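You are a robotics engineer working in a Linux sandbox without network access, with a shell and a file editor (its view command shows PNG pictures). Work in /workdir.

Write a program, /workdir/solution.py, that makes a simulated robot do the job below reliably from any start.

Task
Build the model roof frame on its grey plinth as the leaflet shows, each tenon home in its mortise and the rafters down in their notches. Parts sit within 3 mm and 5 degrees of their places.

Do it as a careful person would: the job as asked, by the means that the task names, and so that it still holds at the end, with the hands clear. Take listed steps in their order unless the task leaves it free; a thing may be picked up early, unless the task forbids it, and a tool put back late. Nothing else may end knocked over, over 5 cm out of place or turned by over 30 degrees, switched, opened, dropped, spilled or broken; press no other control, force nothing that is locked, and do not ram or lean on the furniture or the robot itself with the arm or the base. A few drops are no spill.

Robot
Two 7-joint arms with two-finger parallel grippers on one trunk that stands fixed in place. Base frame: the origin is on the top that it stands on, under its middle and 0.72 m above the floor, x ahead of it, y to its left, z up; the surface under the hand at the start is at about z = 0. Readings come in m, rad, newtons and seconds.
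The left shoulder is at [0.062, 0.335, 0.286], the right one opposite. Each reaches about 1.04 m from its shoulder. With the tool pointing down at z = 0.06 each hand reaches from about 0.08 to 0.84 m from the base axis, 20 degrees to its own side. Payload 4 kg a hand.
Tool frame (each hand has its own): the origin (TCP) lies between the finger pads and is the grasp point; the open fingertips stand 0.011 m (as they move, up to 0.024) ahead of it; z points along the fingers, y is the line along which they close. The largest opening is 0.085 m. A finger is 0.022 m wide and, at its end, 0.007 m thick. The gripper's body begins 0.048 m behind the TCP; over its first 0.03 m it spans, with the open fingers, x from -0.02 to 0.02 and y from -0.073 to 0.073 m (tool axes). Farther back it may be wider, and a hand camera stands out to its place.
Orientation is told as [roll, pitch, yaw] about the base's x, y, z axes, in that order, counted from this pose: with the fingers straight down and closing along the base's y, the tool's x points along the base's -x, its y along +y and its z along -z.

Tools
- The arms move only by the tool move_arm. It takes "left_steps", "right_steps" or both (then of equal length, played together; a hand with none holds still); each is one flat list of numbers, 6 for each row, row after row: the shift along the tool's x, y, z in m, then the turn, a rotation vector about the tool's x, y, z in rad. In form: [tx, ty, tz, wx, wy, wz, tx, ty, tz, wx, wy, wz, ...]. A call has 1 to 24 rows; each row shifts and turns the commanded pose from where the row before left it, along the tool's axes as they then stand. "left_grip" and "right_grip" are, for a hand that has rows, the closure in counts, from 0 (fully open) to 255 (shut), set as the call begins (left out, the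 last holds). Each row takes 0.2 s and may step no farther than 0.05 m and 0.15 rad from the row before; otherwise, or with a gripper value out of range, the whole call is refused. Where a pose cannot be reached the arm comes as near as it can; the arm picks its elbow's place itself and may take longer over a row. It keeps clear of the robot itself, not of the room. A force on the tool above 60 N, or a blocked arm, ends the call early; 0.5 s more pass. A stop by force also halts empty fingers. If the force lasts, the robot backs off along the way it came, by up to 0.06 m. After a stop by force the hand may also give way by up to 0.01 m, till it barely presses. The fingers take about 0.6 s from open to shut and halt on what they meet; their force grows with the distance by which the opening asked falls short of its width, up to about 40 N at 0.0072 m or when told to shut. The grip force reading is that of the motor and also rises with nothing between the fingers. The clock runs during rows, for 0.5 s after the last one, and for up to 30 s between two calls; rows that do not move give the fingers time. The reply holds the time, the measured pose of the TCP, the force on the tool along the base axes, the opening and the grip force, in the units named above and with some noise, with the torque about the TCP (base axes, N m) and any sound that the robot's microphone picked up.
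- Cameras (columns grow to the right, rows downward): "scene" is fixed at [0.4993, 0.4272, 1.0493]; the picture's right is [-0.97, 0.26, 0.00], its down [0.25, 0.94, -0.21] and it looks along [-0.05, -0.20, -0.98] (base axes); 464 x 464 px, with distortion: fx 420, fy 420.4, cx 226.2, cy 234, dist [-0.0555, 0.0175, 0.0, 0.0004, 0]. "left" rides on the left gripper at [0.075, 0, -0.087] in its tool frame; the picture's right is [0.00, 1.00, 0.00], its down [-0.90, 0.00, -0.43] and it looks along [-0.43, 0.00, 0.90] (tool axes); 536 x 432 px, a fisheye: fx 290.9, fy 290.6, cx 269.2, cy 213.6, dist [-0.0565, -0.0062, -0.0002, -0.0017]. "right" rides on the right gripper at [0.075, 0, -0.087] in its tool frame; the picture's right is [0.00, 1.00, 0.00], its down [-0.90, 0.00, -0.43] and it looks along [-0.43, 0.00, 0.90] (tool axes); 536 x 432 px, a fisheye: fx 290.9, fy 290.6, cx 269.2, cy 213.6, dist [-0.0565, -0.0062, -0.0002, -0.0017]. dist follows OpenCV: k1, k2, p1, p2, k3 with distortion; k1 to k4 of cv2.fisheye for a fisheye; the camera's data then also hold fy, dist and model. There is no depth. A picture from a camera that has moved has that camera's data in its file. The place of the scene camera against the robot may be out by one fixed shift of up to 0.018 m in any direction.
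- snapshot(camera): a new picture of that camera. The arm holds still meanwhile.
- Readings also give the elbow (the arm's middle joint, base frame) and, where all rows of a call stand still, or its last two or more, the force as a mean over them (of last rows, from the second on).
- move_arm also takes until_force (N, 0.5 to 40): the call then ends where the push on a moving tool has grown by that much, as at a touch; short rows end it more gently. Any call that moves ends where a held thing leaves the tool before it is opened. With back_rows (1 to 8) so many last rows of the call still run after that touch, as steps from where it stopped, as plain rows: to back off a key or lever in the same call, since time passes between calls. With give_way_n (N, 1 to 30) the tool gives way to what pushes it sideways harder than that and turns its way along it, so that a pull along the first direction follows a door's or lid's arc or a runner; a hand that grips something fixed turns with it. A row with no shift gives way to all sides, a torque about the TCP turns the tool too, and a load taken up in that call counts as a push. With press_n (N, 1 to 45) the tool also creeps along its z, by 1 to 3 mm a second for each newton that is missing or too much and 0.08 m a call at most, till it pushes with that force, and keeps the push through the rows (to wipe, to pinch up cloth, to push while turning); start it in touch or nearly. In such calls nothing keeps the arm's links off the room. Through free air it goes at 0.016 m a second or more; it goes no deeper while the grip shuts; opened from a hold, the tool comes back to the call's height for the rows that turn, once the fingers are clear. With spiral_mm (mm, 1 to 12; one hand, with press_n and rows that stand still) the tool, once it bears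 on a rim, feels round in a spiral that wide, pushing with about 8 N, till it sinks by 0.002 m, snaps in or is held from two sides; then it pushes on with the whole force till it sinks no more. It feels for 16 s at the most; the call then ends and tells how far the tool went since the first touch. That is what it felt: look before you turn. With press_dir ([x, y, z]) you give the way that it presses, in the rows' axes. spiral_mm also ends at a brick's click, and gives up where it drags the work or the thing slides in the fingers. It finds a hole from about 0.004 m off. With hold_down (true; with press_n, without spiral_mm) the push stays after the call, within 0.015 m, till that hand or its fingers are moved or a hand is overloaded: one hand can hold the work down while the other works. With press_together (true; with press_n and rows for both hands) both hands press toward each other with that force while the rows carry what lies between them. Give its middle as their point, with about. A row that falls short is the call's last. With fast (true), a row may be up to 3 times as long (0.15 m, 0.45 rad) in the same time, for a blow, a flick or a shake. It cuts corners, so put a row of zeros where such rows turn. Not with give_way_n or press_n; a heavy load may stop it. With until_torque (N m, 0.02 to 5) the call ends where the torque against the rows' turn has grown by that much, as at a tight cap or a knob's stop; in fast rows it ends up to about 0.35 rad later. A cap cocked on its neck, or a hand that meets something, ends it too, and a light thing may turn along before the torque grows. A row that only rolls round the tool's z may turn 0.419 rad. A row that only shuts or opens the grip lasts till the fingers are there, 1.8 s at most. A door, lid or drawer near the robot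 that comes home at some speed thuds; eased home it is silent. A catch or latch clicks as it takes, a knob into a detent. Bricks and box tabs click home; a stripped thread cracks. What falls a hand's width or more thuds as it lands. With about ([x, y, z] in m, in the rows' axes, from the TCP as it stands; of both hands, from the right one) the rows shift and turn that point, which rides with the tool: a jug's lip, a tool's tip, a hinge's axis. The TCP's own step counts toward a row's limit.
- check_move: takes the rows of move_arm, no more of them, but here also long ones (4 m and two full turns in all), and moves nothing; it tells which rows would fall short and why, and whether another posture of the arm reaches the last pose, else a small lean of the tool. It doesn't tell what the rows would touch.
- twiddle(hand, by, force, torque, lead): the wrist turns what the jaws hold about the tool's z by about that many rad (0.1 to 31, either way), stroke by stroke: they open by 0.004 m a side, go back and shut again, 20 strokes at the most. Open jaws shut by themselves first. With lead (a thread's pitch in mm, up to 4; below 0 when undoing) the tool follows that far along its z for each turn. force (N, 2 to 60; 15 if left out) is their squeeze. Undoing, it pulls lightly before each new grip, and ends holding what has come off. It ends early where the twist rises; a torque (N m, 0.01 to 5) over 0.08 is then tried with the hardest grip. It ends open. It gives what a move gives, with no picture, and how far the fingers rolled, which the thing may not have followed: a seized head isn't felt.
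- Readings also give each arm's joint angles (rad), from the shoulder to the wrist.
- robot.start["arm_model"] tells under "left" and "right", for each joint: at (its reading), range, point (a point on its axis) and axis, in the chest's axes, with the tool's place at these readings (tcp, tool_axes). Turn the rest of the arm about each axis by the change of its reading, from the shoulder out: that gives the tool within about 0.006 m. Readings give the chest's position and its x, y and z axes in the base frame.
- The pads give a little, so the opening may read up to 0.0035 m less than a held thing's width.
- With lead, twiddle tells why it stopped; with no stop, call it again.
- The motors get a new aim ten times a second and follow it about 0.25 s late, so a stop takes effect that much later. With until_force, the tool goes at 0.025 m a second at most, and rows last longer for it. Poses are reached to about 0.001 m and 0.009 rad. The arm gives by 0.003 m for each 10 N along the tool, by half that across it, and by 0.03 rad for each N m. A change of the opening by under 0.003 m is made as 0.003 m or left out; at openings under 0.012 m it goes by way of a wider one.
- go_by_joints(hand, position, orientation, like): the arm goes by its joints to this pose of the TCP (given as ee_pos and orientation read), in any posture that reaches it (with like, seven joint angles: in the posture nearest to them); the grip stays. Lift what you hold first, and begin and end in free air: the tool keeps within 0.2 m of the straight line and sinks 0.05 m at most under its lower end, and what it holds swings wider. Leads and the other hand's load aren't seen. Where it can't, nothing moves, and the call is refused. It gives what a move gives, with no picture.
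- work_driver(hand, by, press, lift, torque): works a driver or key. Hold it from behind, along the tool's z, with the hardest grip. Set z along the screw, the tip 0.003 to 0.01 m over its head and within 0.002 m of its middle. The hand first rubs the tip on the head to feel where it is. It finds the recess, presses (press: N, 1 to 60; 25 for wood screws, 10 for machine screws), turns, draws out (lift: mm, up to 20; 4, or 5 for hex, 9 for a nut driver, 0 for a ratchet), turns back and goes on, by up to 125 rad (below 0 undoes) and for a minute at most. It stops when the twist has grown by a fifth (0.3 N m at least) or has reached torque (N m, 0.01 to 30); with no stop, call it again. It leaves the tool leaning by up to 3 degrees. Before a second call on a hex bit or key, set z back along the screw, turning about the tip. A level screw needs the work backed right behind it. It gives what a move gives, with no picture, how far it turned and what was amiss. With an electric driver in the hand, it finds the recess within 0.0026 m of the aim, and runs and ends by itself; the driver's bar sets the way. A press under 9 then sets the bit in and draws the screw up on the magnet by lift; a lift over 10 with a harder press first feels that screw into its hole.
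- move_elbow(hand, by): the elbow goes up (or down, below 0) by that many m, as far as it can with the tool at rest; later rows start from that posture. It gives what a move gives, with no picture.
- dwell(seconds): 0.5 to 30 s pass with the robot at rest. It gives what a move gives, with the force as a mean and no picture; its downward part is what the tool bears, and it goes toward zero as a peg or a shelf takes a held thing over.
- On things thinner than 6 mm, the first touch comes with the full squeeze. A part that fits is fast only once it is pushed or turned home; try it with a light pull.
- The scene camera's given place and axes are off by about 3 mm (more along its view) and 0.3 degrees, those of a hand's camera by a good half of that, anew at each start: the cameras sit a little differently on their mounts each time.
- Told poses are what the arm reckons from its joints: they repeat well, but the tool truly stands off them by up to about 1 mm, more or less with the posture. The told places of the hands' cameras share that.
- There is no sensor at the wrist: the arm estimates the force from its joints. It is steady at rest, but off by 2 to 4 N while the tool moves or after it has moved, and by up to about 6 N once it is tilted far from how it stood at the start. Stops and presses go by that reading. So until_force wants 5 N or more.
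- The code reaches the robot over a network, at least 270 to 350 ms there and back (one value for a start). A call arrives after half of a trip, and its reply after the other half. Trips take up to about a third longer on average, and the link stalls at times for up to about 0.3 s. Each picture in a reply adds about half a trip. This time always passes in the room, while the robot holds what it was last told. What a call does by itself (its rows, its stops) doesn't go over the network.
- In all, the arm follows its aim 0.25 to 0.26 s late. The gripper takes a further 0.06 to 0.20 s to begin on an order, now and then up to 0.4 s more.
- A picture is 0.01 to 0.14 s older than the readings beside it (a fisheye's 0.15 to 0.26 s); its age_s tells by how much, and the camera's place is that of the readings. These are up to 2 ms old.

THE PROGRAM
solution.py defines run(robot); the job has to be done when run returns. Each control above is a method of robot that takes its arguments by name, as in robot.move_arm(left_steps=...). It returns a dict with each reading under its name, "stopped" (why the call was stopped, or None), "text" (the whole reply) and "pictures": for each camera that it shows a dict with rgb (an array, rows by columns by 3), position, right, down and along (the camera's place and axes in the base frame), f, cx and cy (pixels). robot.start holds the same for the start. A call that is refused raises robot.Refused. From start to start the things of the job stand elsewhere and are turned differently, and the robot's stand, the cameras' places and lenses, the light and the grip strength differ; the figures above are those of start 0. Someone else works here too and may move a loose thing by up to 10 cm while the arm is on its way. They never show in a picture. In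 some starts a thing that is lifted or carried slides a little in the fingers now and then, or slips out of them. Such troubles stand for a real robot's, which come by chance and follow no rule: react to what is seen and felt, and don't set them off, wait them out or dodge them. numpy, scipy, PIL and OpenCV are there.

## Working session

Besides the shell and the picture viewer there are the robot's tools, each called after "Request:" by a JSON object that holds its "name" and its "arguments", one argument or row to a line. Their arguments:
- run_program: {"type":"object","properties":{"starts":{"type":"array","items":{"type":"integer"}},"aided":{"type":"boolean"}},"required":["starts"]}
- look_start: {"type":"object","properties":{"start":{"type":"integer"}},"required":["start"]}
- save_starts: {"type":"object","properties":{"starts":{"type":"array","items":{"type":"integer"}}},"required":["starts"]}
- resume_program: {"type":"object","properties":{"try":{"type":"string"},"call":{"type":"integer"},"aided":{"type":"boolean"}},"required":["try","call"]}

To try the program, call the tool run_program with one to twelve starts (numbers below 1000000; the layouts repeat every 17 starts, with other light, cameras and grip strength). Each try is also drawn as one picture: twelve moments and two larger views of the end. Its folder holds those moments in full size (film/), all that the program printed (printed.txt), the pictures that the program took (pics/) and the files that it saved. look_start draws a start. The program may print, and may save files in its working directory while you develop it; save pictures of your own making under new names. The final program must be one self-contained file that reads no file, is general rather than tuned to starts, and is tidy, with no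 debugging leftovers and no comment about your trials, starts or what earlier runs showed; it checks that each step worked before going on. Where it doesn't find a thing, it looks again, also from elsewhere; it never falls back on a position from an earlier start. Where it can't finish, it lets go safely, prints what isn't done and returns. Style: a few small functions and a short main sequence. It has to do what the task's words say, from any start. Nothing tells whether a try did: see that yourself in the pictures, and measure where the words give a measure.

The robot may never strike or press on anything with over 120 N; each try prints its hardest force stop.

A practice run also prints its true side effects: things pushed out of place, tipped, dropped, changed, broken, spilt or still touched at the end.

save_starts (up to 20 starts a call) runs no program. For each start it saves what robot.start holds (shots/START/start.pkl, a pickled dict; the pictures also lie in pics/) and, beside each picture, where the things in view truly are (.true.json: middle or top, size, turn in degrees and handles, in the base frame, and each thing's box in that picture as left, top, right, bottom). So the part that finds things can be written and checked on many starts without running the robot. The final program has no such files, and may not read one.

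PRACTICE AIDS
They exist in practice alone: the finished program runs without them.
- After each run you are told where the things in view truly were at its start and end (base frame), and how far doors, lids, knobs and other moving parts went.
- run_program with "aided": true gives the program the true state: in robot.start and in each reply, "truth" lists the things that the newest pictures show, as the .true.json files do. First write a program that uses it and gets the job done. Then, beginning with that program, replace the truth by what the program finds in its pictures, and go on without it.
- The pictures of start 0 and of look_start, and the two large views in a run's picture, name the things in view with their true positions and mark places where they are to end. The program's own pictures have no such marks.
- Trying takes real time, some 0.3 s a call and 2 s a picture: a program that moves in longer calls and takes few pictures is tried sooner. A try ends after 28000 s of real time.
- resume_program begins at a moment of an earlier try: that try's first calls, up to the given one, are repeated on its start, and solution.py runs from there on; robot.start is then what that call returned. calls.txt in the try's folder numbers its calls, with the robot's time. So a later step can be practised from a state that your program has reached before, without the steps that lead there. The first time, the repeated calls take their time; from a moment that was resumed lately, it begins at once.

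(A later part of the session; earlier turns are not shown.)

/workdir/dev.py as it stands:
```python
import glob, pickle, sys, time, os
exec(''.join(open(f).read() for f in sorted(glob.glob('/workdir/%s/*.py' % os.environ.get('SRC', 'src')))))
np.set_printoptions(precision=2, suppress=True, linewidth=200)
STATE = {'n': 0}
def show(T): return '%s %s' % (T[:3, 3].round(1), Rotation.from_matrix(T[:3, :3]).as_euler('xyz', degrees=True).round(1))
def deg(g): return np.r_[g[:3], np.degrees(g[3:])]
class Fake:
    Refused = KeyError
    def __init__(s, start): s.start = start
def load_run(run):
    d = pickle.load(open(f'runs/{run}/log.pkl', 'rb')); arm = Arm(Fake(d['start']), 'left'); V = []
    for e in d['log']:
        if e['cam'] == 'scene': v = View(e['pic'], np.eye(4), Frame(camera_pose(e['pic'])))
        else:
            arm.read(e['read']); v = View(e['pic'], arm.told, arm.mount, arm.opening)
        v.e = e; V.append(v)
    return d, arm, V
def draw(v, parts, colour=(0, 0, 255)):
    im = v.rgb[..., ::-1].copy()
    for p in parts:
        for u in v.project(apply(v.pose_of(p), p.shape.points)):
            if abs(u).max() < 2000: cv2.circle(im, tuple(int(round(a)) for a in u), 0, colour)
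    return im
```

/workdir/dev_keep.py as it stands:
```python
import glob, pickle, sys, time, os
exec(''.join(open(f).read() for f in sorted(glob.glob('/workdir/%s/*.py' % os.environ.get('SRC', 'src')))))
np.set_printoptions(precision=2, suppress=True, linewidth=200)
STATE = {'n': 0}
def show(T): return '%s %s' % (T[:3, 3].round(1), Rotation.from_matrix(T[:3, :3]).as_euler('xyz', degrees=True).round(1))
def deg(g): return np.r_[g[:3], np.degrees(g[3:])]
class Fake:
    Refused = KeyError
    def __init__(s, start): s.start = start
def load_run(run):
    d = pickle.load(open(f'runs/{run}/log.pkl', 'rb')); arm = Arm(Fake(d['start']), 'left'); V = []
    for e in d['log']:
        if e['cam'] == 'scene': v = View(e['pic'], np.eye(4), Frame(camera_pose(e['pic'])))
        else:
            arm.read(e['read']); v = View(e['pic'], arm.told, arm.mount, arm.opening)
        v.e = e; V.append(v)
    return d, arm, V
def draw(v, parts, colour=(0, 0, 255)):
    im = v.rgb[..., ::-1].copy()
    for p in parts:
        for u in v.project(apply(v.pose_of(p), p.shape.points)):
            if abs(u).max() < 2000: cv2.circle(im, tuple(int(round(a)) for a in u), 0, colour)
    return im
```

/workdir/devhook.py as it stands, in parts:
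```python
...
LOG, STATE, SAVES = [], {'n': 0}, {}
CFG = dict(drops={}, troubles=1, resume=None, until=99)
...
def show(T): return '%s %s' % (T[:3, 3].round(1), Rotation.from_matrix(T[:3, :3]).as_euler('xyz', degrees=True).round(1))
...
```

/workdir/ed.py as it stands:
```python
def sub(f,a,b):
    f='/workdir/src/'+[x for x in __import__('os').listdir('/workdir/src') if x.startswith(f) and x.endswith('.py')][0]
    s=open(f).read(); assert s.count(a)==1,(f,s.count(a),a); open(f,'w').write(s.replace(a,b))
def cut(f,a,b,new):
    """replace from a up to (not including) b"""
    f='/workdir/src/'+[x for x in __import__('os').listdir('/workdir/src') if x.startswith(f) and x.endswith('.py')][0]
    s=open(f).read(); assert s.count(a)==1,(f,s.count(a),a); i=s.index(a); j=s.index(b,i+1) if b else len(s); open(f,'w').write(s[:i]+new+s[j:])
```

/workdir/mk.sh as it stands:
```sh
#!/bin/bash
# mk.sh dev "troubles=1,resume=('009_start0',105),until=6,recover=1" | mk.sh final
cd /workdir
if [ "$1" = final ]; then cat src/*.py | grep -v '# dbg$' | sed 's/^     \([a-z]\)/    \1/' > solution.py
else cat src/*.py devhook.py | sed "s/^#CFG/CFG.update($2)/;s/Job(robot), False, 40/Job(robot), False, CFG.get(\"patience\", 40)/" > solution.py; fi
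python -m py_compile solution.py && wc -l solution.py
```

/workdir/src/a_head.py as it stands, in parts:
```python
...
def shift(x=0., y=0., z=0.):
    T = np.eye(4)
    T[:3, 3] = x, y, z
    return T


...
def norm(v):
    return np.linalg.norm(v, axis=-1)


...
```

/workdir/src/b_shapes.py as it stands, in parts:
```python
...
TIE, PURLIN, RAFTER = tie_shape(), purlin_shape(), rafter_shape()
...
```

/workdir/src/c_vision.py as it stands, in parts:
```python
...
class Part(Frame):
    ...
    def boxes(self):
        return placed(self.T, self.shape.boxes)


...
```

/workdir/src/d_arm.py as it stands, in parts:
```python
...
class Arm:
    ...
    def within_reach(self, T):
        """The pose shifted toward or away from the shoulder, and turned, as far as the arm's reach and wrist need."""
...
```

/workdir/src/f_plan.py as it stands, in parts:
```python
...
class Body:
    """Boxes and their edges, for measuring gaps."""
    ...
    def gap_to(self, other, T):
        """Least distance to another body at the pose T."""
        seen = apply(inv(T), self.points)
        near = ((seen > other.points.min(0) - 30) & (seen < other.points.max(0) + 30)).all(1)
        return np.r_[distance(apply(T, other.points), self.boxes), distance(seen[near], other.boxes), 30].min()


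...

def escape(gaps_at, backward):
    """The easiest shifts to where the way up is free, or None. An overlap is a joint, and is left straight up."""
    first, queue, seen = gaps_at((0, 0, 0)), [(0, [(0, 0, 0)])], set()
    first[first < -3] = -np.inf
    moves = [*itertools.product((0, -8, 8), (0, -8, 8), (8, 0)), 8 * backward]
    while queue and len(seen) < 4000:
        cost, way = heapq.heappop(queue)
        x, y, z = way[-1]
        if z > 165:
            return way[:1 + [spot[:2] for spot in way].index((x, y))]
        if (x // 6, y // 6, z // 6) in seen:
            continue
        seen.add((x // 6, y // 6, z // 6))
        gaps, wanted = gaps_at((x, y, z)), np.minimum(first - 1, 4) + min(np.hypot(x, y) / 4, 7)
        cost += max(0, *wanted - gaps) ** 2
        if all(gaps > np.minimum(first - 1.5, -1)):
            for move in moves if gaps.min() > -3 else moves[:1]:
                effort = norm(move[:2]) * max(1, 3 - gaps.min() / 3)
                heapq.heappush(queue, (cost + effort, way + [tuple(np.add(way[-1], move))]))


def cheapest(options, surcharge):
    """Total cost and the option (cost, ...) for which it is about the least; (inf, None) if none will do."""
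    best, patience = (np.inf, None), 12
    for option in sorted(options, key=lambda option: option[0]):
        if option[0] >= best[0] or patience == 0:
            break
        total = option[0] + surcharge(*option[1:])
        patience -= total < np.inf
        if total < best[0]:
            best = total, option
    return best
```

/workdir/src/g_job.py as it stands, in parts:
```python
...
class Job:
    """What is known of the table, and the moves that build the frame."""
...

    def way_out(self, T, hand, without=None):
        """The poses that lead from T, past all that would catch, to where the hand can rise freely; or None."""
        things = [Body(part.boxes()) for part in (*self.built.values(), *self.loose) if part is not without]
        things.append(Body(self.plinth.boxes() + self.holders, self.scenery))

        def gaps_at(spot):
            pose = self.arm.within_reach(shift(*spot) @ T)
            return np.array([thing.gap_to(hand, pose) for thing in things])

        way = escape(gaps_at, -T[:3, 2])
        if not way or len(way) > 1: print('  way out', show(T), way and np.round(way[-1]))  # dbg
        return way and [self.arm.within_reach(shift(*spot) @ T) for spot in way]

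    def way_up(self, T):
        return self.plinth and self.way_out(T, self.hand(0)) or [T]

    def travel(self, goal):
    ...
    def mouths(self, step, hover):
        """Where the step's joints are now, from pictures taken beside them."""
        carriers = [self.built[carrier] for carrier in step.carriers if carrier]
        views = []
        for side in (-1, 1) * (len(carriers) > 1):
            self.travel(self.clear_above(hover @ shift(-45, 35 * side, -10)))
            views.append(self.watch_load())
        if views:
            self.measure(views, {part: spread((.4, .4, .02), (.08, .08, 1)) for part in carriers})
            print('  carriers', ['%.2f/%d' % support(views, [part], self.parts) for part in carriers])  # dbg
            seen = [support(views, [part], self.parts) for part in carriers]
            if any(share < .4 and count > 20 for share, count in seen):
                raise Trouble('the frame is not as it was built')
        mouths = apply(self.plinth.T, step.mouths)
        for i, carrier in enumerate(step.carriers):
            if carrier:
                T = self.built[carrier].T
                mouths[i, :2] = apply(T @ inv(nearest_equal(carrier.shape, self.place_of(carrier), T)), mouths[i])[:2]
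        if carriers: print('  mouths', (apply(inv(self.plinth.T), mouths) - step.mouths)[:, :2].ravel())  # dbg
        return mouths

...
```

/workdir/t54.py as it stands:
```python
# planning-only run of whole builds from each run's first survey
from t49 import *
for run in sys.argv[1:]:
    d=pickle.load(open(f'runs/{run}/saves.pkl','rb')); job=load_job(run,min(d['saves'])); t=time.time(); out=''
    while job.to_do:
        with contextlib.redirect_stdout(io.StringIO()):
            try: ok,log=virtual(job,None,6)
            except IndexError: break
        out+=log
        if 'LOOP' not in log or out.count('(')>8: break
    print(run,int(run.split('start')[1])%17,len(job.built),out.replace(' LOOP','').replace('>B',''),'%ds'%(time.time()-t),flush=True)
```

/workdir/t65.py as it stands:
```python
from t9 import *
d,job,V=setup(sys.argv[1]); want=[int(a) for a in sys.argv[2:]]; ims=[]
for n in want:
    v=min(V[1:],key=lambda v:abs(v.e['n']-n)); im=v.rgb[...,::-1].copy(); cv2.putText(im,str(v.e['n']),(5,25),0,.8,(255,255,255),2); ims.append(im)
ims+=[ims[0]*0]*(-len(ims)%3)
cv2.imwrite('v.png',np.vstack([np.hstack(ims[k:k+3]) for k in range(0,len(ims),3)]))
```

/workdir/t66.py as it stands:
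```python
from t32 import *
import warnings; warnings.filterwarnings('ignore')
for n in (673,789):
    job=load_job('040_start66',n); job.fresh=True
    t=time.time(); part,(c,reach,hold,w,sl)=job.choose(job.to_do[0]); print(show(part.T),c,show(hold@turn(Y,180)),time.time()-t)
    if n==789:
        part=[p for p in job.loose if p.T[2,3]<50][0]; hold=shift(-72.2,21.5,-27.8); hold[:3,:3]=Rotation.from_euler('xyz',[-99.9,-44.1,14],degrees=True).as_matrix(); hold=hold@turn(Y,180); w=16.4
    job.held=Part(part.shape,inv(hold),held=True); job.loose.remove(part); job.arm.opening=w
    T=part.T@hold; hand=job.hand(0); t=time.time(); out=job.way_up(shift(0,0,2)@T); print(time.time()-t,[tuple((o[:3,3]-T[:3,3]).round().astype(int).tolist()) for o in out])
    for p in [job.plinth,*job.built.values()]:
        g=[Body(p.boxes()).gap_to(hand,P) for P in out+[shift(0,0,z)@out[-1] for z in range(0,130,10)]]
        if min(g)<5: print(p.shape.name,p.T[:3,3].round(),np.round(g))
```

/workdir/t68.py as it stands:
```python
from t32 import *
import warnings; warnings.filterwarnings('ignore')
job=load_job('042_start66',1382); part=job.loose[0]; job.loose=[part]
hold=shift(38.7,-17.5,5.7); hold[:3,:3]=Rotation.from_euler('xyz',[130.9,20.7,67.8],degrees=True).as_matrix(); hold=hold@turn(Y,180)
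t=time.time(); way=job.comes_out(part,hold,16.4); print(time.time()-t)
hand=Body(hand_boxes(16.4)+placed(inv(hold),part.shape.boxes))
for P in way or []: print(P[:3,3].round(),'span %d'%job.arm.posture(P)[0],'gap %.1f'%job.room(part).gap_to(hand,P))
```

```bash
cd /workdir; cat > e9.py <<'E'
from ed import *
cut('f','def escape(','def cheapest(','''def escape(arm, hand, T, things):
    """The easiest poses from T to where the hand can rise freely, or None. An overlap is a joint, left straight up."""
    first = np.array([thing.gap_to(hand, T) for thing in things])
    first[first < -3] = -np.inf
    moves = [*itertools.product((0, -8, 8), (0, -8, 8), (8, 0)), -8 * T[:3, 2]]
    queue, seen, number = [(0, 0, [], T)], set(), itertools.count()
    while queue and len(seen) < 4000:
        cost, _, way, pose = heapq.heappop(queue)
        pose = arm.within_reach(pose)
        x, y, z = (pose - T)[:3, 3]
        if z > 165:
            return [T, *map(arm.within_reach, way)]
        if (x // 6, y // 6, z // 6) in seen:
            continue
        seen.add((x // 6, y // 6, z // 6))
        gaps = np.array([thing.gap_to(hand, pose) for thing in things])
        cost += max(0, *np.minimum(first - 1, 4) + min(np.hypot(x, y) / 4, 7) - gaps) ** 2
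        if all(gaps > np.minimum(first - 1.5, -1)):
            for move in moves if gaps.min() > -3 else moves[:1]:
                effort, after = norm(move[:2]) * max(1, 3 - gaps.min() / 3), shift(*move) @ pose
                heapq.heappush(queue, (cost + effort, next(number), way + [pose, after] * bool(effort), after))


''')
cut('g','    def way_out(self','    def way_up','''    def way_out(self, T, hand, without=None):
        things = [Body(part.boxes()) for part in (*self.built.values(), *self.loose) if part is not without]
        return escape(self.arm, hand, T, things + [Body(self.plinth.boxes() + self.holders, self.scenery)])

''')
sub('g','''    def way_up(self, T):
''','''    def way_up(self, T):
        """The poses that take hand and load from T out from under whatever they would catch on."""
''')
sub('g','''        """Where the step's joints are now, from pictures taken beside them."""''','''        """Where the step's joints are now, from pictures taken beside them; rafters stay astride the ridge."""''')
sub('g','hover @ shift(-45, 35 * side, -10)','hover @ shift(-45 * (step.shape is not RAFTER), 35 * side, -10)')
E
python e9.py; cat >> devhook.py <<'E'

_escape = escape
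def escape(arm, hand, T, things):
    way = _escape(arm, hand, T, things)
    if not way or len(way) > 1: print('  way out', show(T), way and (np.round((way[-1] - T)[:3, 3]), len(way)))
    return way
E
python t68.py | tail -22; python t66.py | cut -c1-400
```

```text
8.574638366699219
[375.5 196.5  58.8] [-33.6   0.1 -90.2] 28.36961044655913 [-47.1 -21.5  -2.7] [ 57.3 -32.8  49.9] 5.574414253234863
1.135232925415039 [(0, 0, 2), (0, 0, 2), (-8, 0, 10), (-8, 0, 10), (-16, 0, 18), (-16, 0, 18), (-24, 0, 18), (-24, 0, 18), (-32, 0, 26), (-32, 0, 26), (-40, 0, 34)]
tie beam [420. 175. 109.] [ 0.  0.  8.  8. 16. 16. 24. 24. 30. 30. 30. 30. 30. 30. 30. 30. 30. 30. 30. 30. 30. 30. 30. 30.]
notched beam [505. 174. 177.] [ 5.  5. 10. 10. 15. 15. 23. 23. 30. 30. 30. 30. 26. 19. 14. 11. 11. 12. 17. 22. 28. 30. 30. 30.]
[545.2 171.5 150.3] [ 0.1  0.1 89.7] 0.0 [-0.  0. 63.] [ 0. -0.  0.] 4.343134641647339
3.558413028717041 [(0, 0, 2), (0, 0, 18), (0, 8, 26), (0, 8, 26), (0, 16, 34), (0, 16, 34), (0, 24, 42), (0, 24, 42), (0, 32, 50), (0, 32, 50), (0, 40, 58), (0, 40, 58), (-8, 48, 66), (-8, 48, 66), (-9, 49, 74)]
plinth [505. 174.  31.] [ 2. 18. 26. 26. 30. 30. 30. 30. 30. 30. 30. 30. 30. 30. 30. 30. 30. 30. 30. 30. 30. 30. 30. 30. 30. 30. 30. 30.]
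long post [421. 230.  76.] [ 2.  2.  8.  8. 13. 13. 18. 18. 24. 24. 29. 29. 29. 29. 29. 29. 30. 30. 30. 30. 30. 30. 30. 30. 30. 30. 30. 30.]
```

```bash
cd /workdir; cat >> devhook.py <<'E'

_survey = Job.survey
def _checked_survey(job):
    _survey(job)
    STATE['lost'] = (STATE.get('lost', 0) + 1) * (len([p for p in job.parts if p.trust > .66]) < 16)
    if STATE['lost'] >= CFG.get('lost', 2): raise Abort
Job.survey = _checked_survey
E
./mk.sh dev "troubles=16,patience=80,again=6,seed=1,resume=('040_start66',673)"
```

```text
1824 solution.py
```

Request:
{"name": "resume_program", "arguments": {
  "try": "040_start66",
  "call": 673
}}

```text
start 66: the program ran to its end; ended at 1900 s after 167 calls; force stops 0; side effects: roof rafters3 on the floor; picture: runs/043_start66/film.png
truly, at the start (base frame, m): model plinth middle [0.505, 0.174, 0.02], turned 179.0 degrees; long model post middle [0.301, 0.278, 0.067], turned 179.0 degrees; long model post middle [0.253, 0.279, 0.067], turned 179.0 degrees; long model post middle [0.205, 0.279, 0.067], turned 179.0 degrees; long model post middle [0.302, 0.326, 0.067], turned 179.0 degrees; model tie beam middle [0.586, 0.298, 0.017], turned 76.0 degrees; short model post middle [0.254, 0.327, 0.048], turned 179.0 degrees; model tie beam middle [0.415, 0.312, 0.017], turned -91.0 degrees; short model post middle [0.206, 0.327, 0.048], turned 179.0 degrees; notched model beam middle [0.71, 0.196, 0.017], turned -91.0 degrees; notched model beam middle [0.758, 0.196, 0.017], turned -91.0 degrees; notched model beam middle [0.83, 0.153, 0.017], turned 78.0 degrees; model rafter pair middle [0.323, 0.149, 0.067], turned 179.0 degrees; model rafter pair middle [0.277, 0.149, 0.067], turned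 179.0 degrees; model rafter pair middle [0.231, 0.15, 0.067], turned 179.0 degrees; model rafter pair middle [0.185, 0.151, 0.067], turned 179.0 degrees
truly, at the end (base frame, m): model plinth middle [0.505, 0.174, 0.02], turned 179.0 degrees; long model post middle [0.591, 0.228, 0.076], turned 179.0 degrees; long model post middle [0.421, 0.23, 0.076], turned -91.0 degrees; long model post middle [0.42, 0.12, 0.076], turned 179.0 degrees; long model post middle [0.59, 0.118, 0.076], turned 89.0 degrees; model tie beam middle [0.421, 0.175, 0.109], turned -1.0 degrees; short model post middle [0.591, 0.173, 0.143], turned 180.0 degrees; model tie beam middle [0.591, 0.173, 0.109], turned -1.0 degrees; short model post middle [0.421, 0.175, 0.143], turned -90.0 degrees; notched model beam middle [0.504, 0.119, 0.125], turned -1.0 degrees; notched model beam middle [0.506, 0.229, 0.125], turned -1.0 degrees; notched model beam middle [0.505, 0.174, 0.177], turned -1.0 degrees; model rafter pair middle [0.618, 0.172, 0.151], turned 179.0 degrees; model rafter pair middle [0.546, 0.173, 0.151], turned -1.0 degrees; model rafter pair middle [0.466, 0.174, 0.151], turned -1.0 degrees; model rafter pair middle [0.89, 0.83, -0.714], turned 172.0 degrees
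Trouble: it is not known how the rafter pair lies
Trouble: emulated slip at [0.4367, 0.214, 0.3481]
Trouble: emulated slip at [0.5816, 0.2238, 0.3529]
Trouble: no rafter pair that can be taken
aborted
real 723 cpu 290 calls 840 pics 58
```

```bash
cd /workdir; grep -v "^  seated\|^  elbow\|^    [0-9]\|^STEP" runs/043_start66/debug.txt | cut -c1-190 | sed -n 11,50p
```

```text
Trouble: it is not known how the rafter pair lies
survey 708 14 r0.90(454,292,64,t0)
  pick [454.5 292.2  64.6] [  0.   -0.2 179.4] cost 0.0 [-0.  0. 63.] [ 0. -0.  0.] 12 12
  hover 0.96 [-0.04 -0.13  0.33 -0.23  0.04  0.08]
  gripped 12.200000000000001 [ 0.27  0.15  0.14 -0.02 -0.28  0.07] [-0.2 -0.4  0.4]
    feel 716 [0.88 0.78 0.78 0.81] [ 1.39 -0.05  1.54  0.04 -0.88 -0.18]
  destination [392.9 176.  150.2] [-0.   0.2 89.2] hold [-1.1 -0.  61.6] [-0.  -0.6  0.2]
Trouble: emulated slip at [0.4367, 0.214, 0.3481]
survey 739 14 r0.84(364,370,10,t84)
  pick [364.1 370.6  10.9] [-83.6   6.9 128.2] cost 23.4 [ 13.1 -21.5  31.3] [ 57.3  32.8 -49.9] 16 12
  hover 0.93 [0.71 0.63 0.1  0.36 0.06 0.33]
  gripped 17.3 [-0.23  0.05 -0.39 -0.06 -0.36 -0.17] [-0.4 -0.3  0.1]
    feel 748 [0.84 0.84 0.84 0.83] [-0.24 -0.55  0.45  0.05  0.12  0.51]
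  rest 46.2 [746.9 234.1  64.6] [   0.     0.  -135.6] hold [ 13.1 -20.8  30.5] [ 57.3  33.5 -49.7]
    feel 751 [0.62 0.18 0.15 0.19] [ 0.38  0.46 -6.12  0.8  -1.62 -1.05]
  down [-0.89 -0.97  0.18  0.1   0.18  0.3 ] [-1.  -2.1  0.8]
  lies [746.9 234.1  64.6] [   0.     0.  -135.6]
  pick [746.9 234.1  64.6] [   0.     0.  -135.6] cost 0.0 [-0.  0. 63.] [ 0. -0.  0.] 12 12
  hover 0.98 [-2.06 -0.56  0.56 -0.03  0.06  0.24]
  gripped 12.200000000000001 [ 0.02 -0.08  0.14 -0.37 -0.05  0.13] [-1.3  0.7  1.1]
    feel 762 [0.92 0.77 0.77 0.92] [ 0.64 -0.04  0.45  0.13 -0.05 -0.43]
  destination [392.9 176.6 150.2] [-0.1  0.2 89.2] hold [-0.6 -0.  62.7] [-0.1  0.   0.4]
  way out [747.7 236.2 153.3] [179.9  -0.1  44.7] (array([-38.,  14., 144.]), 3)
  !! 766 1701.2 ['heard: thud, thud'] [ 29.  32.  35.  58. -18.  93.   9.] 0.0 [0.5816, 0.2238, 0.3529]
Trouble: emulated slip at [0.5816, 0.2238, 0.3529]
survey 786 14 
survey 804 14 
Trouble: no rafter pair that can be taken
survey 822 14 
survey 840 14 
aborted
```

```bash
cd /workdir; pkill -f t49.py; rm -rf src_bak32; cp -r src src_bak32; export OMP_NUM_THREADS=1 OPENBLAS_NUM_THREADS=1; (python t54.py $(cut -d' ' -f1 o54a.txt) 036_start58 > o54e.txt 2>&1 & python t54.py $(cut -d' ' -f1 o54b.txt|head -8) > o54f.txt 2>&1; wait); diff <(cat o54c.txt o54d.txt | sed 's/ [0-9]*s$//') <(cat o54e.txt o54f.txt| sed 's/ [0-9]*s$//'); rm -f runs/042_start66/log.pkl; df -h /workdir | tail -1; ./mk.sh dev "troubles=20,patience=70,random=[[4,5,6,7],[8,9],[10],[11,12],[13,14]],least=9,most=20,seed=7"
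```

```text
/dev/vda        252G  6.5G   75G   8% /
1824 solution.py
```

Request:
{"name": "run_program", "arguments": {
  "starts": [68,70,72,74,76,78]
}}

```text
start 68: the program ran to its end; ended at 254 s after 133 calls; force stops 0; side effects: none; picture: runs/044_start68/film.png
truly, at the start (base frame, m): model plinth middle [0.496, 0.188, 0.02], turned 180.0 degrees; long model post middle [0.292, 0.29, 0.067], turned 180.0 degrees; long model post middle [0.244, 0.29, 0.067], turned 180.0 degrees; long model post middle [0.196, 0.291, 0.067], turned 180.0 degrees; long model post middle [0.292, 0.338, 0.067], turned 180.0 degrees; model tie beam middle [0.587, 0.324, 0.017], turned -90.0 degrees; short model post middle [0.244, 0.338, 0.048], turned 180.0 degrees; model tie beam middle [0.405, 0.325, 0.017], turned -90.0 degrees; short model post middle [0.196, 0.339, 0.048], turned 180.0 degrees; notched model beam middle [0.701, 0.211, 0.017], turned -90.0 degrees; notched model beam middle [0.749, 0.211, 0.017], turned -90.0 degrees; notched model beam middle [0.859, 0.213, 0.008], turned 91.0 degrees; model rafter pair middle [0.314, 0.161, 0.067], turned 180.0 degrees; model rafter pair middle [0.268, 0.161, 0.067], turned 180.0 degrees; model rafter pair middle [0.222, 0.162, 0.067], turned 180.0 degrees; model rafter pair middle [0.176, 0.162, 0.067], turned 180.0 degrees
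truly, at the end (base frame, m): model plinth middle [0.496, 0.188, 0.02], turned 180.0 degrees; long model post middle [0.581, 0.242, 0.076], turned 180.0 degrees; long model post middle [0.411, 0.243, 0.076], turned 180.0 degrees; long model post middle [0.411, 0.133, 0.076], turned 180.0 degrees; long model post middle [0.581, 0.132, 0.076], turned 90.0 degrees; model tie beam middle [0.588, 0.326, 0.017], turned -94.0 degrees; short model post middle [0.244, 0.338, 0.048], turned 180.0 degrees; model tie beam middle [0.51, 0.311, 0.018], turned 72.0 degrees; short model post middle [0.196, 0.339, 0.048], turned 180.0 degrees; notched model beam middle [0.701, 0.211, 0.017], turned -90.0 degrees; notched model beam middle [0.749, 0.211, 0.017], turned -90.0 degrees; notched model beam middle [0.859, 0.213, 0.008], turned 91.0 degrees; model rafter pair middle [0.314, 0.161, 0.067], turned 180.0 degrees; model rafter pair middle [0.268, 0.161, 0.067], turned 180.0 degrees; model rafter pair middle [0.222, 0.162, 0.067], turned 180.0 degrees; model rafter pair middle [0.176, 0.162, 0.067], turned 180.0 degrees
drops {4: 14, 9: 11, 10: 16, 11: 9, 13: 11}
Trouble: emulated slip at [0.5112, 0.2783, 0.1958]
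aborted
real 715 cpu 201 calls 133 pics 50

start 70: the program ran to its end; ended at 1314 s after 619 calls; force stops 0; side effects: none; picture: runs/044_start70/film.png
truly, at the start (base frame, m): model plinth middle [0.516, 0.192, 0.02], turned 178.0 degrees; long model post middle [0.315, 0.3, 0.067], turned 178.0 degrees; long model post middle [0.267, 0.301, 0.067], turned 178.0 degrees; long model post middle [0.219, 0.303, 0.067], turned 178.0 degrees; long model post middle [0.316, 0.348, 0.067], turned 178.0 degrees; model tie beam middle [0.611, 0.327, 0.017], turned -92.0 degrees; short model post middle [0.268, 0.349, 0.048], turned 178.0 degrees; model tie beam middle [0.429, 0.332, 0.017], turned -92.0 degrees; short model post middle [0.22, 0.351, 0.048], turned 178.0 degrees; notched model beam middle [0.703, 0.16, 0.017], turned -104.0 degrees; notched model beam middle [0.77, 0.209, 0.017], turned -92.0 degrees; notched model beam middle [0.818, 0.208, 0.017], turned -92.0 degrees; model rafter pair middle [0.334, 0.17, 0.067], turned 178.0 degrees; model rafter pair middle [0.288, 0.172, 0.067], turned 178.0 degrees; model rafter pair middle [0.242, 0.173, 0.067], turned 178.0 degrees; model rafter pair middle [0.196, 0.175, 0.067], turned 178.0 degrees
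truly, at the end (base frame, m): model plinth middle [0.517, 0.192, 0.02], turned 178.0 degrees; long model post middle [0.603, 0.245, 0.076], turned 178.0 degrees; long model post middle [0.433, 0.25, 0.076], turned 178.0 degrees; long model post middle [0.43, 0.14, 0.076], turned 178.0 degrees; long model post middle [0.6, 0.135, 0.076], turned 178.0 degrees; model tie beam middle [0.432, 0.195, 0.109], turned 178.0 degrees; short model post middle [0.601, 0.19, 0.143], turned -91.0 degrees; model tie beam middle [0.601, 0.19, 0.109], turned 178.0 degrees; short model post middle [0.432, 0.195, 0.143], turned 178.0 degrees; notched model beam middle [0.515, 0.138, 0.125], turned -2.0 degrees; notched model beam middle [0.518, 0.247, 0.125], turned -2.0 degrees; notched model beam middle [0.517, 0.193, 0.177], turned -2.0 degrees; model rafter pair middle [0.629, 0.19, 0.151], turned 178.0 degrees; model rafter pair middle [0.557, 0.192, 0.151], turned 178.0 degrees; model rafter pair middle [0.477, 0.194, 0.151], turned -2.0 degrees; model rafter pair middle [0.405, 0.196, 0.151], turned 178.0 degrees
drops {7: 9, 8: 18, 10: 17, 12: 9, 14: 13}
Trouble: stopped in row 7 (left hand): the held thing left the tool; the commanded pose is now the measured one
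Trouble: emulated slip at [0.7451, 0.2135, 0.1963]
Trouble: emulated slip at [0.547, 0.2218, 0.2394]
Trouble: emulated slip at [0.7315, 0.3081, 0.0673]
Trouble: emulated slip at [0.2875, 0.1711, 0.335]
Trouble: emulated slip at [0.3996, 0.1917, 0.2762]
The frame is built.
real 2668 cpu 593 calls 619 pics 221

start 72: the program ran to its end; ended at 1200 s after 553 calls; force stops 0; side effects: roof rafters1 is still touched; roof rafters2 is still touched; picture: runs/044_start72/film.png
truly, at the start (base frame, m): model plinth middle [0.487, 0.175, 0.02], turned 177.0 degrees; long model post middle [0.287, 0.286, 0.067], turned 177.0 degrees; long model post middle [0.239, 0.288, 0.067], turned 177.0 degrees; long model post middle [0.191, 0.291, 0.067], turned 177.0 degrees; long model post middle [0.289, 0.334, 0.067], turned 177.0 degrees; model tie beam middle [0.587, 0.327, 0.017], turned -86.0 degrees; short model post middle [0.241, 0.336, 0.048], turned 177.0 degrees; model tie beam middle [0.421, 0.371, 0.009], turned -93.0 degrees; short model post middle [0.193, 0.339, 0.048], turned 177.0 degrees; notched model beam middle [0.703, 0.24, 0.017], turned 90.0 degrees; notched model beam middle [0.74, 0.188, 0.017], turned -93.0 degrees; notched model beam middle [0.887, 0.15, 0.008], turned 68.0 degrees; model rafter pair middle [0.303, 0.156, 0.067], turned 177.0 degrees; model rafter pair middle [0.257, 0.158, 0.067], turned 177.0 degrees; model rafter pair middle [0.212, 0.161, 0.067], turned 177.0 degrees; model rafter pair middle [0.166, 0.163, 0.067], turned 177.0 degrees
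truly, at the end (base frame, m): model plinth middle [0.487, 0.175, 0.02], turned 177.0 degrees; long model post middle [0.575, 0.226, 0.076], turned 177.0 degrees; long model post middle [0.405, 0.234, 0.076], turned 177.0 degrees; long model post middle [0.399, 0.124, 0.076], turned 177.0 degrees; long model post middle [0.569, 0.116, 0.076], turned 177.0 degrees; model tie beam middle [0.402, 0.179, 0.109], turned 177.0 degrees; short model post middle [0.571, 0.171, 0.143], turned 177.0 degrees; model tie beam middle [0.572, 0.171, 0.109], turned -3.0 degrees; short model post middle [0.402, 0.179, 0.143], turned 88.0 degrees; notched model beam middle [0.484, 0.12, 0.125], turned 177.0 degrees; notched model beam middle [0.49, 0.23, 0.125], turned 177.0 degrees; notched model beam middle [0.486, 0.175, 0.177], turned 177.0 degrees; model rafter pair middle [0.598, 0.17, 0.151], turned -3.0 degrees; model rafter pair middle [0.314, 0.194, 0.302], turned -47.0 degrees; model rafter pair middle [0.309, 0.194, 0.33], turned -48.0 degrees; model rafter pair middle [0.166, 0.163, 0.067], turned 177.0 degrees
drops {6: 17, 9: 16, 10: 16, 12: 19, 13: 17}
Trouble: the tie beam is not where it was seen
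Trouble: emulated slip at [0.5054, 0.179, 0.1954]
Trouble: emulated slip at [0.4107, 0.1785, 0.1987]
Trouble: it is not known how the short post lies
Trouble: emulated slip at [0.7194, 0.1859, 0.0389]
Trouble: emulated slip at [0.5608, 0.1715, 0.2496]
aborted
real 2450 cpu 555 calls 553 pics 205

start 74: the program ran to its end; ended at 1376 s after 619 calls; force stops 0; side effects: none; picture: runs/044_start74/film.png
truly, at the start (base frame, m): model plinth middle [0.53, 0.185, 0.02], turned 180.0 degrees; long model post middle [0.325, 0.286, 0.067], turned 180.0 degrees; long model post middle [0.277, 0.286, 0.067], turned 180.0 degrees; long model post middle [0.229, 0.286, 0.067], turned 180.0 degrees; long model post middle [0.325, 0.334, 0.067], turned 180.0 degrees; model tie beam middle [0.62, 0.322, 0.017], turned -90.0 degrees; short model post middle [0.277, 0.334, 0.048], turned 180.0 degrees; model tie beam middle [0.546, 0.384, 0.009], turned -178.0 degrees; short model post middle [0.229, 0.334, 0.048], turned 180.0 degrees; notched model beam middle [0.714, 0.156, 0.017], turned 80.0 degrees; notched model beam middle [0.783, 0.21, 0.017], turned -90.0 degrees; notched model beam middle [0.856, 0.169, 0.017], turned -82.0 degrees; model rafter pair middle [0.348, 0.157, 0.067], turned 180.0 degrees; model rafter pair middle [0.302, 0.157, 0.067], turned 180.0 degrees; model rafter pair middle [0.256, 0.157, 0.067], turned 180.0 degrees; model rafter pair middle [0.21, 0.157, 0.067], turned 180.0 degrees
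truly, at the end (base frame, m): model plinth middle [0.53, 0.185, 0.02], turned 180.0 degrees; long model post middle [0.615, 0.24, 0.076], turned 180.0 degrees; long model post middle [0.445, 0.24, 0.076], turned 180.0 degrees; long model post middle [0.445, 0.13, 0.076], turned -180.0 degrees; long model post middle [0.615, 0.13, 0.076], turned 179.0 degrees; model tie beam middle [0.446, 0.185, 0.109], turned -180.0 degrees; short model post middle [0.616, 0.184, 0.143], turned 90.0 degrees; model tie beam middle [0.616, 0.184, 0.109], turned 0.0 degrees; short model post middle [0.446, 0.185, 0.143], turned 90.0 degrees; notched model beam middle [0.53, 0.13, 0.125], turned 180.0 degrees; notched model beam middle [0.531, 0.24, 0.125], turned 0.0 degrees; notched model beam middle [0.531, 0.185, 0.177], turned 0.0 degrees; model rafter pair middle [0.419, 0.185, 0.151], turned 180.0 degrees; model rafter pair middle [0.643, 0.184, 0.151], turned 180.0 degrees; model rafter pair middle [0.571, 0.185, 0.151], turned 180.0 degrees; model rafter pair middle [0.491, 0.185, 0.151], turned 0.0 degrees
drops {5: 13, 9: 18, 10: 14, 11: 12, 13: 14}
Trouble: emulated slip at [0.5759, 0.2722, 0.1883]
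Trouble: emulated slip at [0.4504, 0.1842, 0.2011]
Trouble: it is not known how the short post lies
Trouble: the grasp missed
Trouble: emulated slip at [0.7357, 0.2211, 0.2512]
Trouble: emulated slip at [0.3712, 0.1561, 0.3492]
The frame is built.
real 2448 cpu 450 calls 619 pics 215

start 76: the program ran to its end; ended at 603 s after 301 calls; force stops 0; side effects: none; picture: runs/044_start76/film.png
truly, at the start (base frame, m): model plinth middle [0.47, 0.191, 0.02], turned -179.0 degrees; long model post middle [0.262, 0.287, 0.067], turned -179.0 degrees; long model post middle [0.214, 0.285, 0.067], turned -179.0 degrees; long model post middle [0.166, 0.284, 0.067], turned -179.0 degrees; long model post middle [0.261, 0.335, 0.067], turned -179.0 degrees; model tie beam middle [0.556, 0.33, 0.017], turned -89.0 degrees; short model post middle [0.213, 0.333, 0.048], turned -179.0 degrees; model tie beam middle [0.374, 0.325, 0.017], turned -89.0 degrees; short model post middle [0.165, 0.332, 0.048], turned -179.0 degrees; notched model beam middle [0.674, 0.221, 0.017], turned -89.0 degrees; notched model beam middle [0.722, 0.222, 0.017], turned -89.0 degrees; notched model beam middle [0.846, 0.179, 0.014], turned 64.0 degrees; model rafter pair middle [0.288, 0.158, 0.067], turned -179.0 degrees; model rafter pair middle [0.242, 0.157, 0.067], turned -179.0 degrees; model rafter pair middle [0.196, 0.156, 0.067], turned -179.0 degrees; model rafter pair middle [0.151, 0.155, 0.067], turned -179.0 degrees
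truly, at the end (base frame, m): model plinth middle [0.47, 0.191, 0.02], turned -179.0 degrees; long model post middle [0.554, 0.248, 0.076], turned 92.0 degrees; long model post middle [0.384, 0.244, 0.076], turned -178.0 degrees; long model post middle [0.387, 0.134, 0.076], turned 92.0 degrees; long model post middle [0.557, 0.138, 0.076], turned -178.0 degrees; model tie beam middle [0.385, 0.189, 0.109], turned -178.0 degrees; short model post middle [0.556, 0.193, 0.143], turned 92.0 degrees; model tie beam middle [0.555, 0.193, 0.109], turned 2.0 degrees; short model post middle [0.35, 0.239, 0.058], turned -178.0 degrees; notched model beam middle [0.472, 0.136, 0.125], turned 2.0 degrees; notched model beam middle [0.469, 0.246, 0.125], turned 2.0 degrees; notched model beam middle [0.846, 0.179, 0.014], turned 63.0 degrees; model rafter pair middle [0.289, 0.158, 0.067], turned -179.0 degrees; model rafter pair middle [0.243, 0.157, 0.067], turned -179.0 degrees; model rafter pair middle [0.197, 0.156, 0.067], turned -179.0 degrees; model rafter pair middle [0.151, 0.155, 0.067], turned -179.0 degrees
drops {4: 13, 9: 12, 10: 9, 12: 11, 13: 10}
Trouble: emulated slip at [0.4353, 0.2502, 0.196]
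Trouble: emulated slip at [0.3238, 0.2367, 0.2355]
Trouble: no short post that can be taken
aborted
real 1524 cpu 460 calls 301 pics 113

start 78: the program ran to its end; ended at 1495 s after 663 calls; force stops 0; side effects: none; picture: runs/044_start78/film.png
truly, at the start (base frame, m): model plinth middle [0.493, 0.184, 0.02], turned 178.0 degrees; long model post middle [0.291, 0.29, 0.067], turned 178.0 degrees; long model post middle [0.243, 0.292, 0.067], turned 178.0 degrees; long model post middle [0.195, 0.293, 0.067], turned 178.0 degrees; long model post middle [0.293, 0.338, 0.067], turned 178.0 degrees; model tie beam middle [0.577, 0.311, 0.017], turned 86.0 degrees; short model post middle [0.245, 0.34, 0.048], turned 178.0 degrees; model tie beam middle [0.405, 0.323, 0.017], turned -92.0 degrees; short model post middle [0.197, 0.341, 0.048], turned 178.0 degrees; notched model beam middle [0.699, 0.203, 0.017], turned -92.0 degrees; notched model beam middle [0.747, 0.201, 0.017], turned -92.0 degrees; notched model beam middle [0.827, 0.128, 0.017], turned -79.0 degrees; model rafter pair middle [0.311, 0.161, 0.067], turned 178.0 degrees; model rafter pair middle [0.265, 0.162, 0.067], turned 178.0 degrees; model rafter pair middle [0.219, 0.163, 0.067], turned 178.0 degrees; model rafter pair middle [0.173, 0.165, 0.067], turned 178.0 degrees
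truly, at the end (base frame, m): model plinth middle [0.494, 0.184, 0.02], turned 178.0 degrees; long model post middle [0.58, 0.236, 0.076], turned 178.0 degrees; long model post middle [0.411, 0.241, 0.076], turned 178.0 degrees; long model post middle [0.408, 0.131, 0.076], turned 178.0 degrees; long model post middle [0.577, 0.126, 0.076], turned 178.0 degrees; model tie beam middle [0.409, 0.186, 0.109], turned -2.0 degrees; short model post middle [0.579, 0.181, 0.143], turned 88.0 degrees; model tie beam middle [0.579, 0.181, 0.109], turned 179.0 degrees; short model post middle [0.41, 0.186, 0.143], turned 178.0 degrees; notched model beam middle [0.493, 0.129, 0.125], turned -2.0 degrees; notched model beam middle [0.496, 0.238, 0.125], turned -2.0 degrees; notched model beam middle [0.494, 0.184, 0.177], turned -2.0 degrees; model rafter pair middle [0.606, 0.18, 0.151], turned -2.0 degrees; model rafter pair middle [0.534, 0.183, 0.151], turned 178.0 degrees; model rafter pair middle [0.454, 0.186, 0.151], turned 179.0 degrees; model rafter pair middle [0.383, 0.188, 0.151], turned 178.0 degrees
drops {6: 9, 8: 16, 10: 12, 12: 18, 14: 14}
Trouble: emulated slip at [0.6775, 0.1991, 0.1965]
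Trouble: emulated slip at [0.4693, 0.2299, 0.2383]
Trouble: the short post is not where it was seen
Trouble: emulated slip at [0.7936, 0.1655, 0.114]
Trouble: emulated slip at [0.5692, 0.1826, 0.2475]
Trouble: emulated slip at [0.4164, 0.1873, 0.276]
The frame is built.
real 3562 cpu 1314 calls 663 pics 239
```

```bash
cd /workdir; for r in 68 76; do echo == $r; grep -v "^  seated\|^  elbow\|^    [0-9]" runs/044_start$r/debug.txt | cut -c1-230 | tail -9; done; echo == 72;  grep -v "^  elbow\|^    [0-9]" runs/044_start72/debug.txt | cut -c1-170 | tail -22
```

```text
== 68
STEP 4 tie beam call 103 clock 199.8 real 517
  pick [405.  325.3  17.1] [  0.2   0.  179.6] cost -0.1 [-0.  0. 19.] [ 0. -0.  0.] 18 12
  hover 0.98 [-0.45  0.29 -0.06  0.04 -0.17  0.04]
  gripped 18.1 [ 0.03  0.17 -0.41  0.02 -0.27 -0.02] [ 1.1 -0.1  2.5]
  destination [581.2 187.  109. ] [-0.  -0.1 89.6] hold [ 0.1 -0.1 18.2] [ 0.   0.4 -0. ]
Trouble: emulated slip at [0.5112, 0.2783, 0.1958]
STEP 4 tie beam call 114 clock 220.8 real 544
survey 133 4 r0.84(313,160,67,t0) r0.75(267,160,67,t0) r0.71(221,161,67,t0) n0.87(701,211,17,t1) n0.76(860,213,8,t0) n0.76(749,211,17,t0) t0.86(588,326,17,t0) s0.75(195,338,47,t0) r0.69(175,161,66,t0) t0.66(510,310,18,t88) s0.65(2
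aborted
== 76
  mouths [ 0.5  -0.58]
Trouble: emulated slip at [0.3238, 0.2367, 0.2355]
STEP 9 short post call 263 clock 514.7 real 1192
survey 282 9 r0.84(288,157,66,t0) r0.80(242,156,66,t0) r0.76(196,154,66,t0) r0.74(150,153,67,t0) n0.67(845,178,14,t5) s0.66(350,238,57,t34)
STEP 9 short post call 282 clock 543.7 real 1341
Trouble: no short post that can be taken
STEP 9 short post call 282 clock 543.7 real 1373
survey 301 9 r0.84(288,157,66,t0) r0.83(242,156,66,t0) r0.77(196,155,67,t0) r0.72(150,153,66,t0) n0.69(845,177,14,t5) s0.65(350,238,59,t34)
aborted
== 72
  destination [526.1 173.6 150.6] [-0.   0.1 87.1] hold [ 0.2 -0.3 62. ] [ 0.2 -0.  -0. ]
    feel 508 [0.85 0.82 0.59 0.81] [ 0.75  0.08 -0.5   0.08 -0.42 -0.09]
    feel 510 [0.77 0.72 0.65 0.77] [-0.86 -0.24  1.19 -0.26  0.49  0.33]
  carriers ['0.70/230', '0.73/402', '0.70/531']
  mouths [ 0.27 -0.41  0.44 -0.08  0.59 -0.47]
    feel 512 [0.6  0.5  0.45 0.55] [ 0.9   0.43 -0.99  0.6  -0.45 -0.96]
    feel 514 [0.53 0.38 0.23 0.35] [ 0.19  0.57 -4.12  0.23 -8.68  0.33]
    feel 516 [0.49 0.46 0.19 0.49] [ 0.19  0.22  1.47  0.11 -0.28  0.06]
Trouble: the frame is not where it was
STEP 12 rafter pair call 516 clock 1108.8 real 2134
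    feel 519 [0.57 0.31 0.13 0.57] [-0.93 -0.11  1.74 -0.07 -0.73  0.05]
  seated rafter pair 0.34 [-0.18  0.35 -1.16 -0.56 -0.37  0.13]
  seated rafter pair 0.25 [ 0.37  0.77 -0.68 -0.23 -0.58  0.12]
  seated rafter pair 0.31 [-0.24 -0.15  0.35  0.72  0.51 -0.19]
  seated rafter pair 0.84 [ 0.39  0.37 -0.39  0.17  0.04 -0.09]
survey 536 12 r0.82(164,162,67,t0)
  seated rafter pair 0.42 [ 0.7  -0.05 -0.42 -0.37 -0.69 -0.16]
  seated rafter pair 0.26 [ 0.13  0.04 -1.23 -0.46 -0.33  0.59]
  seated rafter pair 0.24 [-0.09  0.43 -0.67 -0.62 -0.56  0.19]
  seated rafter pair 0.87 [ 0.74  0.53 -0.44  0.01  0.53 -0.16]
survey 553 12 r0.82(164,162,67,t0) r0.57(550,341,42,t133)
aborted
```

```bash
cd /workdir; grep -v "^  elbow\|^    [0-9]\|seated" runs/044_start72/debug.txt | cut -c1-170 | tail -30 | head -17; python t65.py 044_start72 503 508 514 516 519 523; cp v.png v1.png; python t65.py 044_start76 266 268 270 278 280 282; cp v.png v2.png
```

```text
  carriers ['0.87/257', '0.87/363', '0.87/531']
  mouths [ 0.16 -0.12  0.71 -0.27  0.85 -0.87]
STEP 12 rafter pair call 448 clock 929.4 real 1766
  pick [257.2 158.3  68. ] [-0.   0.  87.3] cost 0.0 [-0.  0. 63.] [ 0. -0.  0.] 12 12
  hover 0.94 [-0.09  0.05 -0.43  0.1  -0.21 -0.13]
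  gripped 12.0 [-0.19  0.09  0.09  0.02 -0.2   0.06] [-0.7  0.   0.8]
  destination [526.1 173.2 151.2] [-0.  -0.  87.2] hold [-0.4 -0.3 63.2] [0.1 0.  0. ]
Trouble: emulated slip at [0.5608, 0.1715, 0.2496]
STEP 12 rafter pair call 462 clock 956.1 real 1804
survey 481 12 r0.80(210,160,66,t0) r0.76(164,162,66,t0)
survey 498 12 r0.80(210,160,66,t0) r0.76(164,162,66,t0) r0.61(751,324,44,t132)
STEP 12 rafter pair call 498 clock 1044.6 real 2009
  pick [210.8 160.4  66.9] [ 0.1 -0.  87.1] cost 0.0 [-0.  0. 63.] [ 0. -0.  0.] 12 12
  hover 0.94 [ 0.39 -0.46  0.58 -0.28 -0.15  0.13]
  gripped 12.0 [-0.67  0.09 -0.33  0.09 -0.05 -0.17] [-2.1 -0.8  2.7]
    feel 506 [0.84 0.76 0.76 0.84] [-0.88 -0.34  0.71 -0.21 -0.09  0.04]
  destination [526.1 173.6 150.6] [-0.   0.1 87.1] hold [ 0.2 -0.3 62. ] [ 0.2 -0.  -0. ]
```

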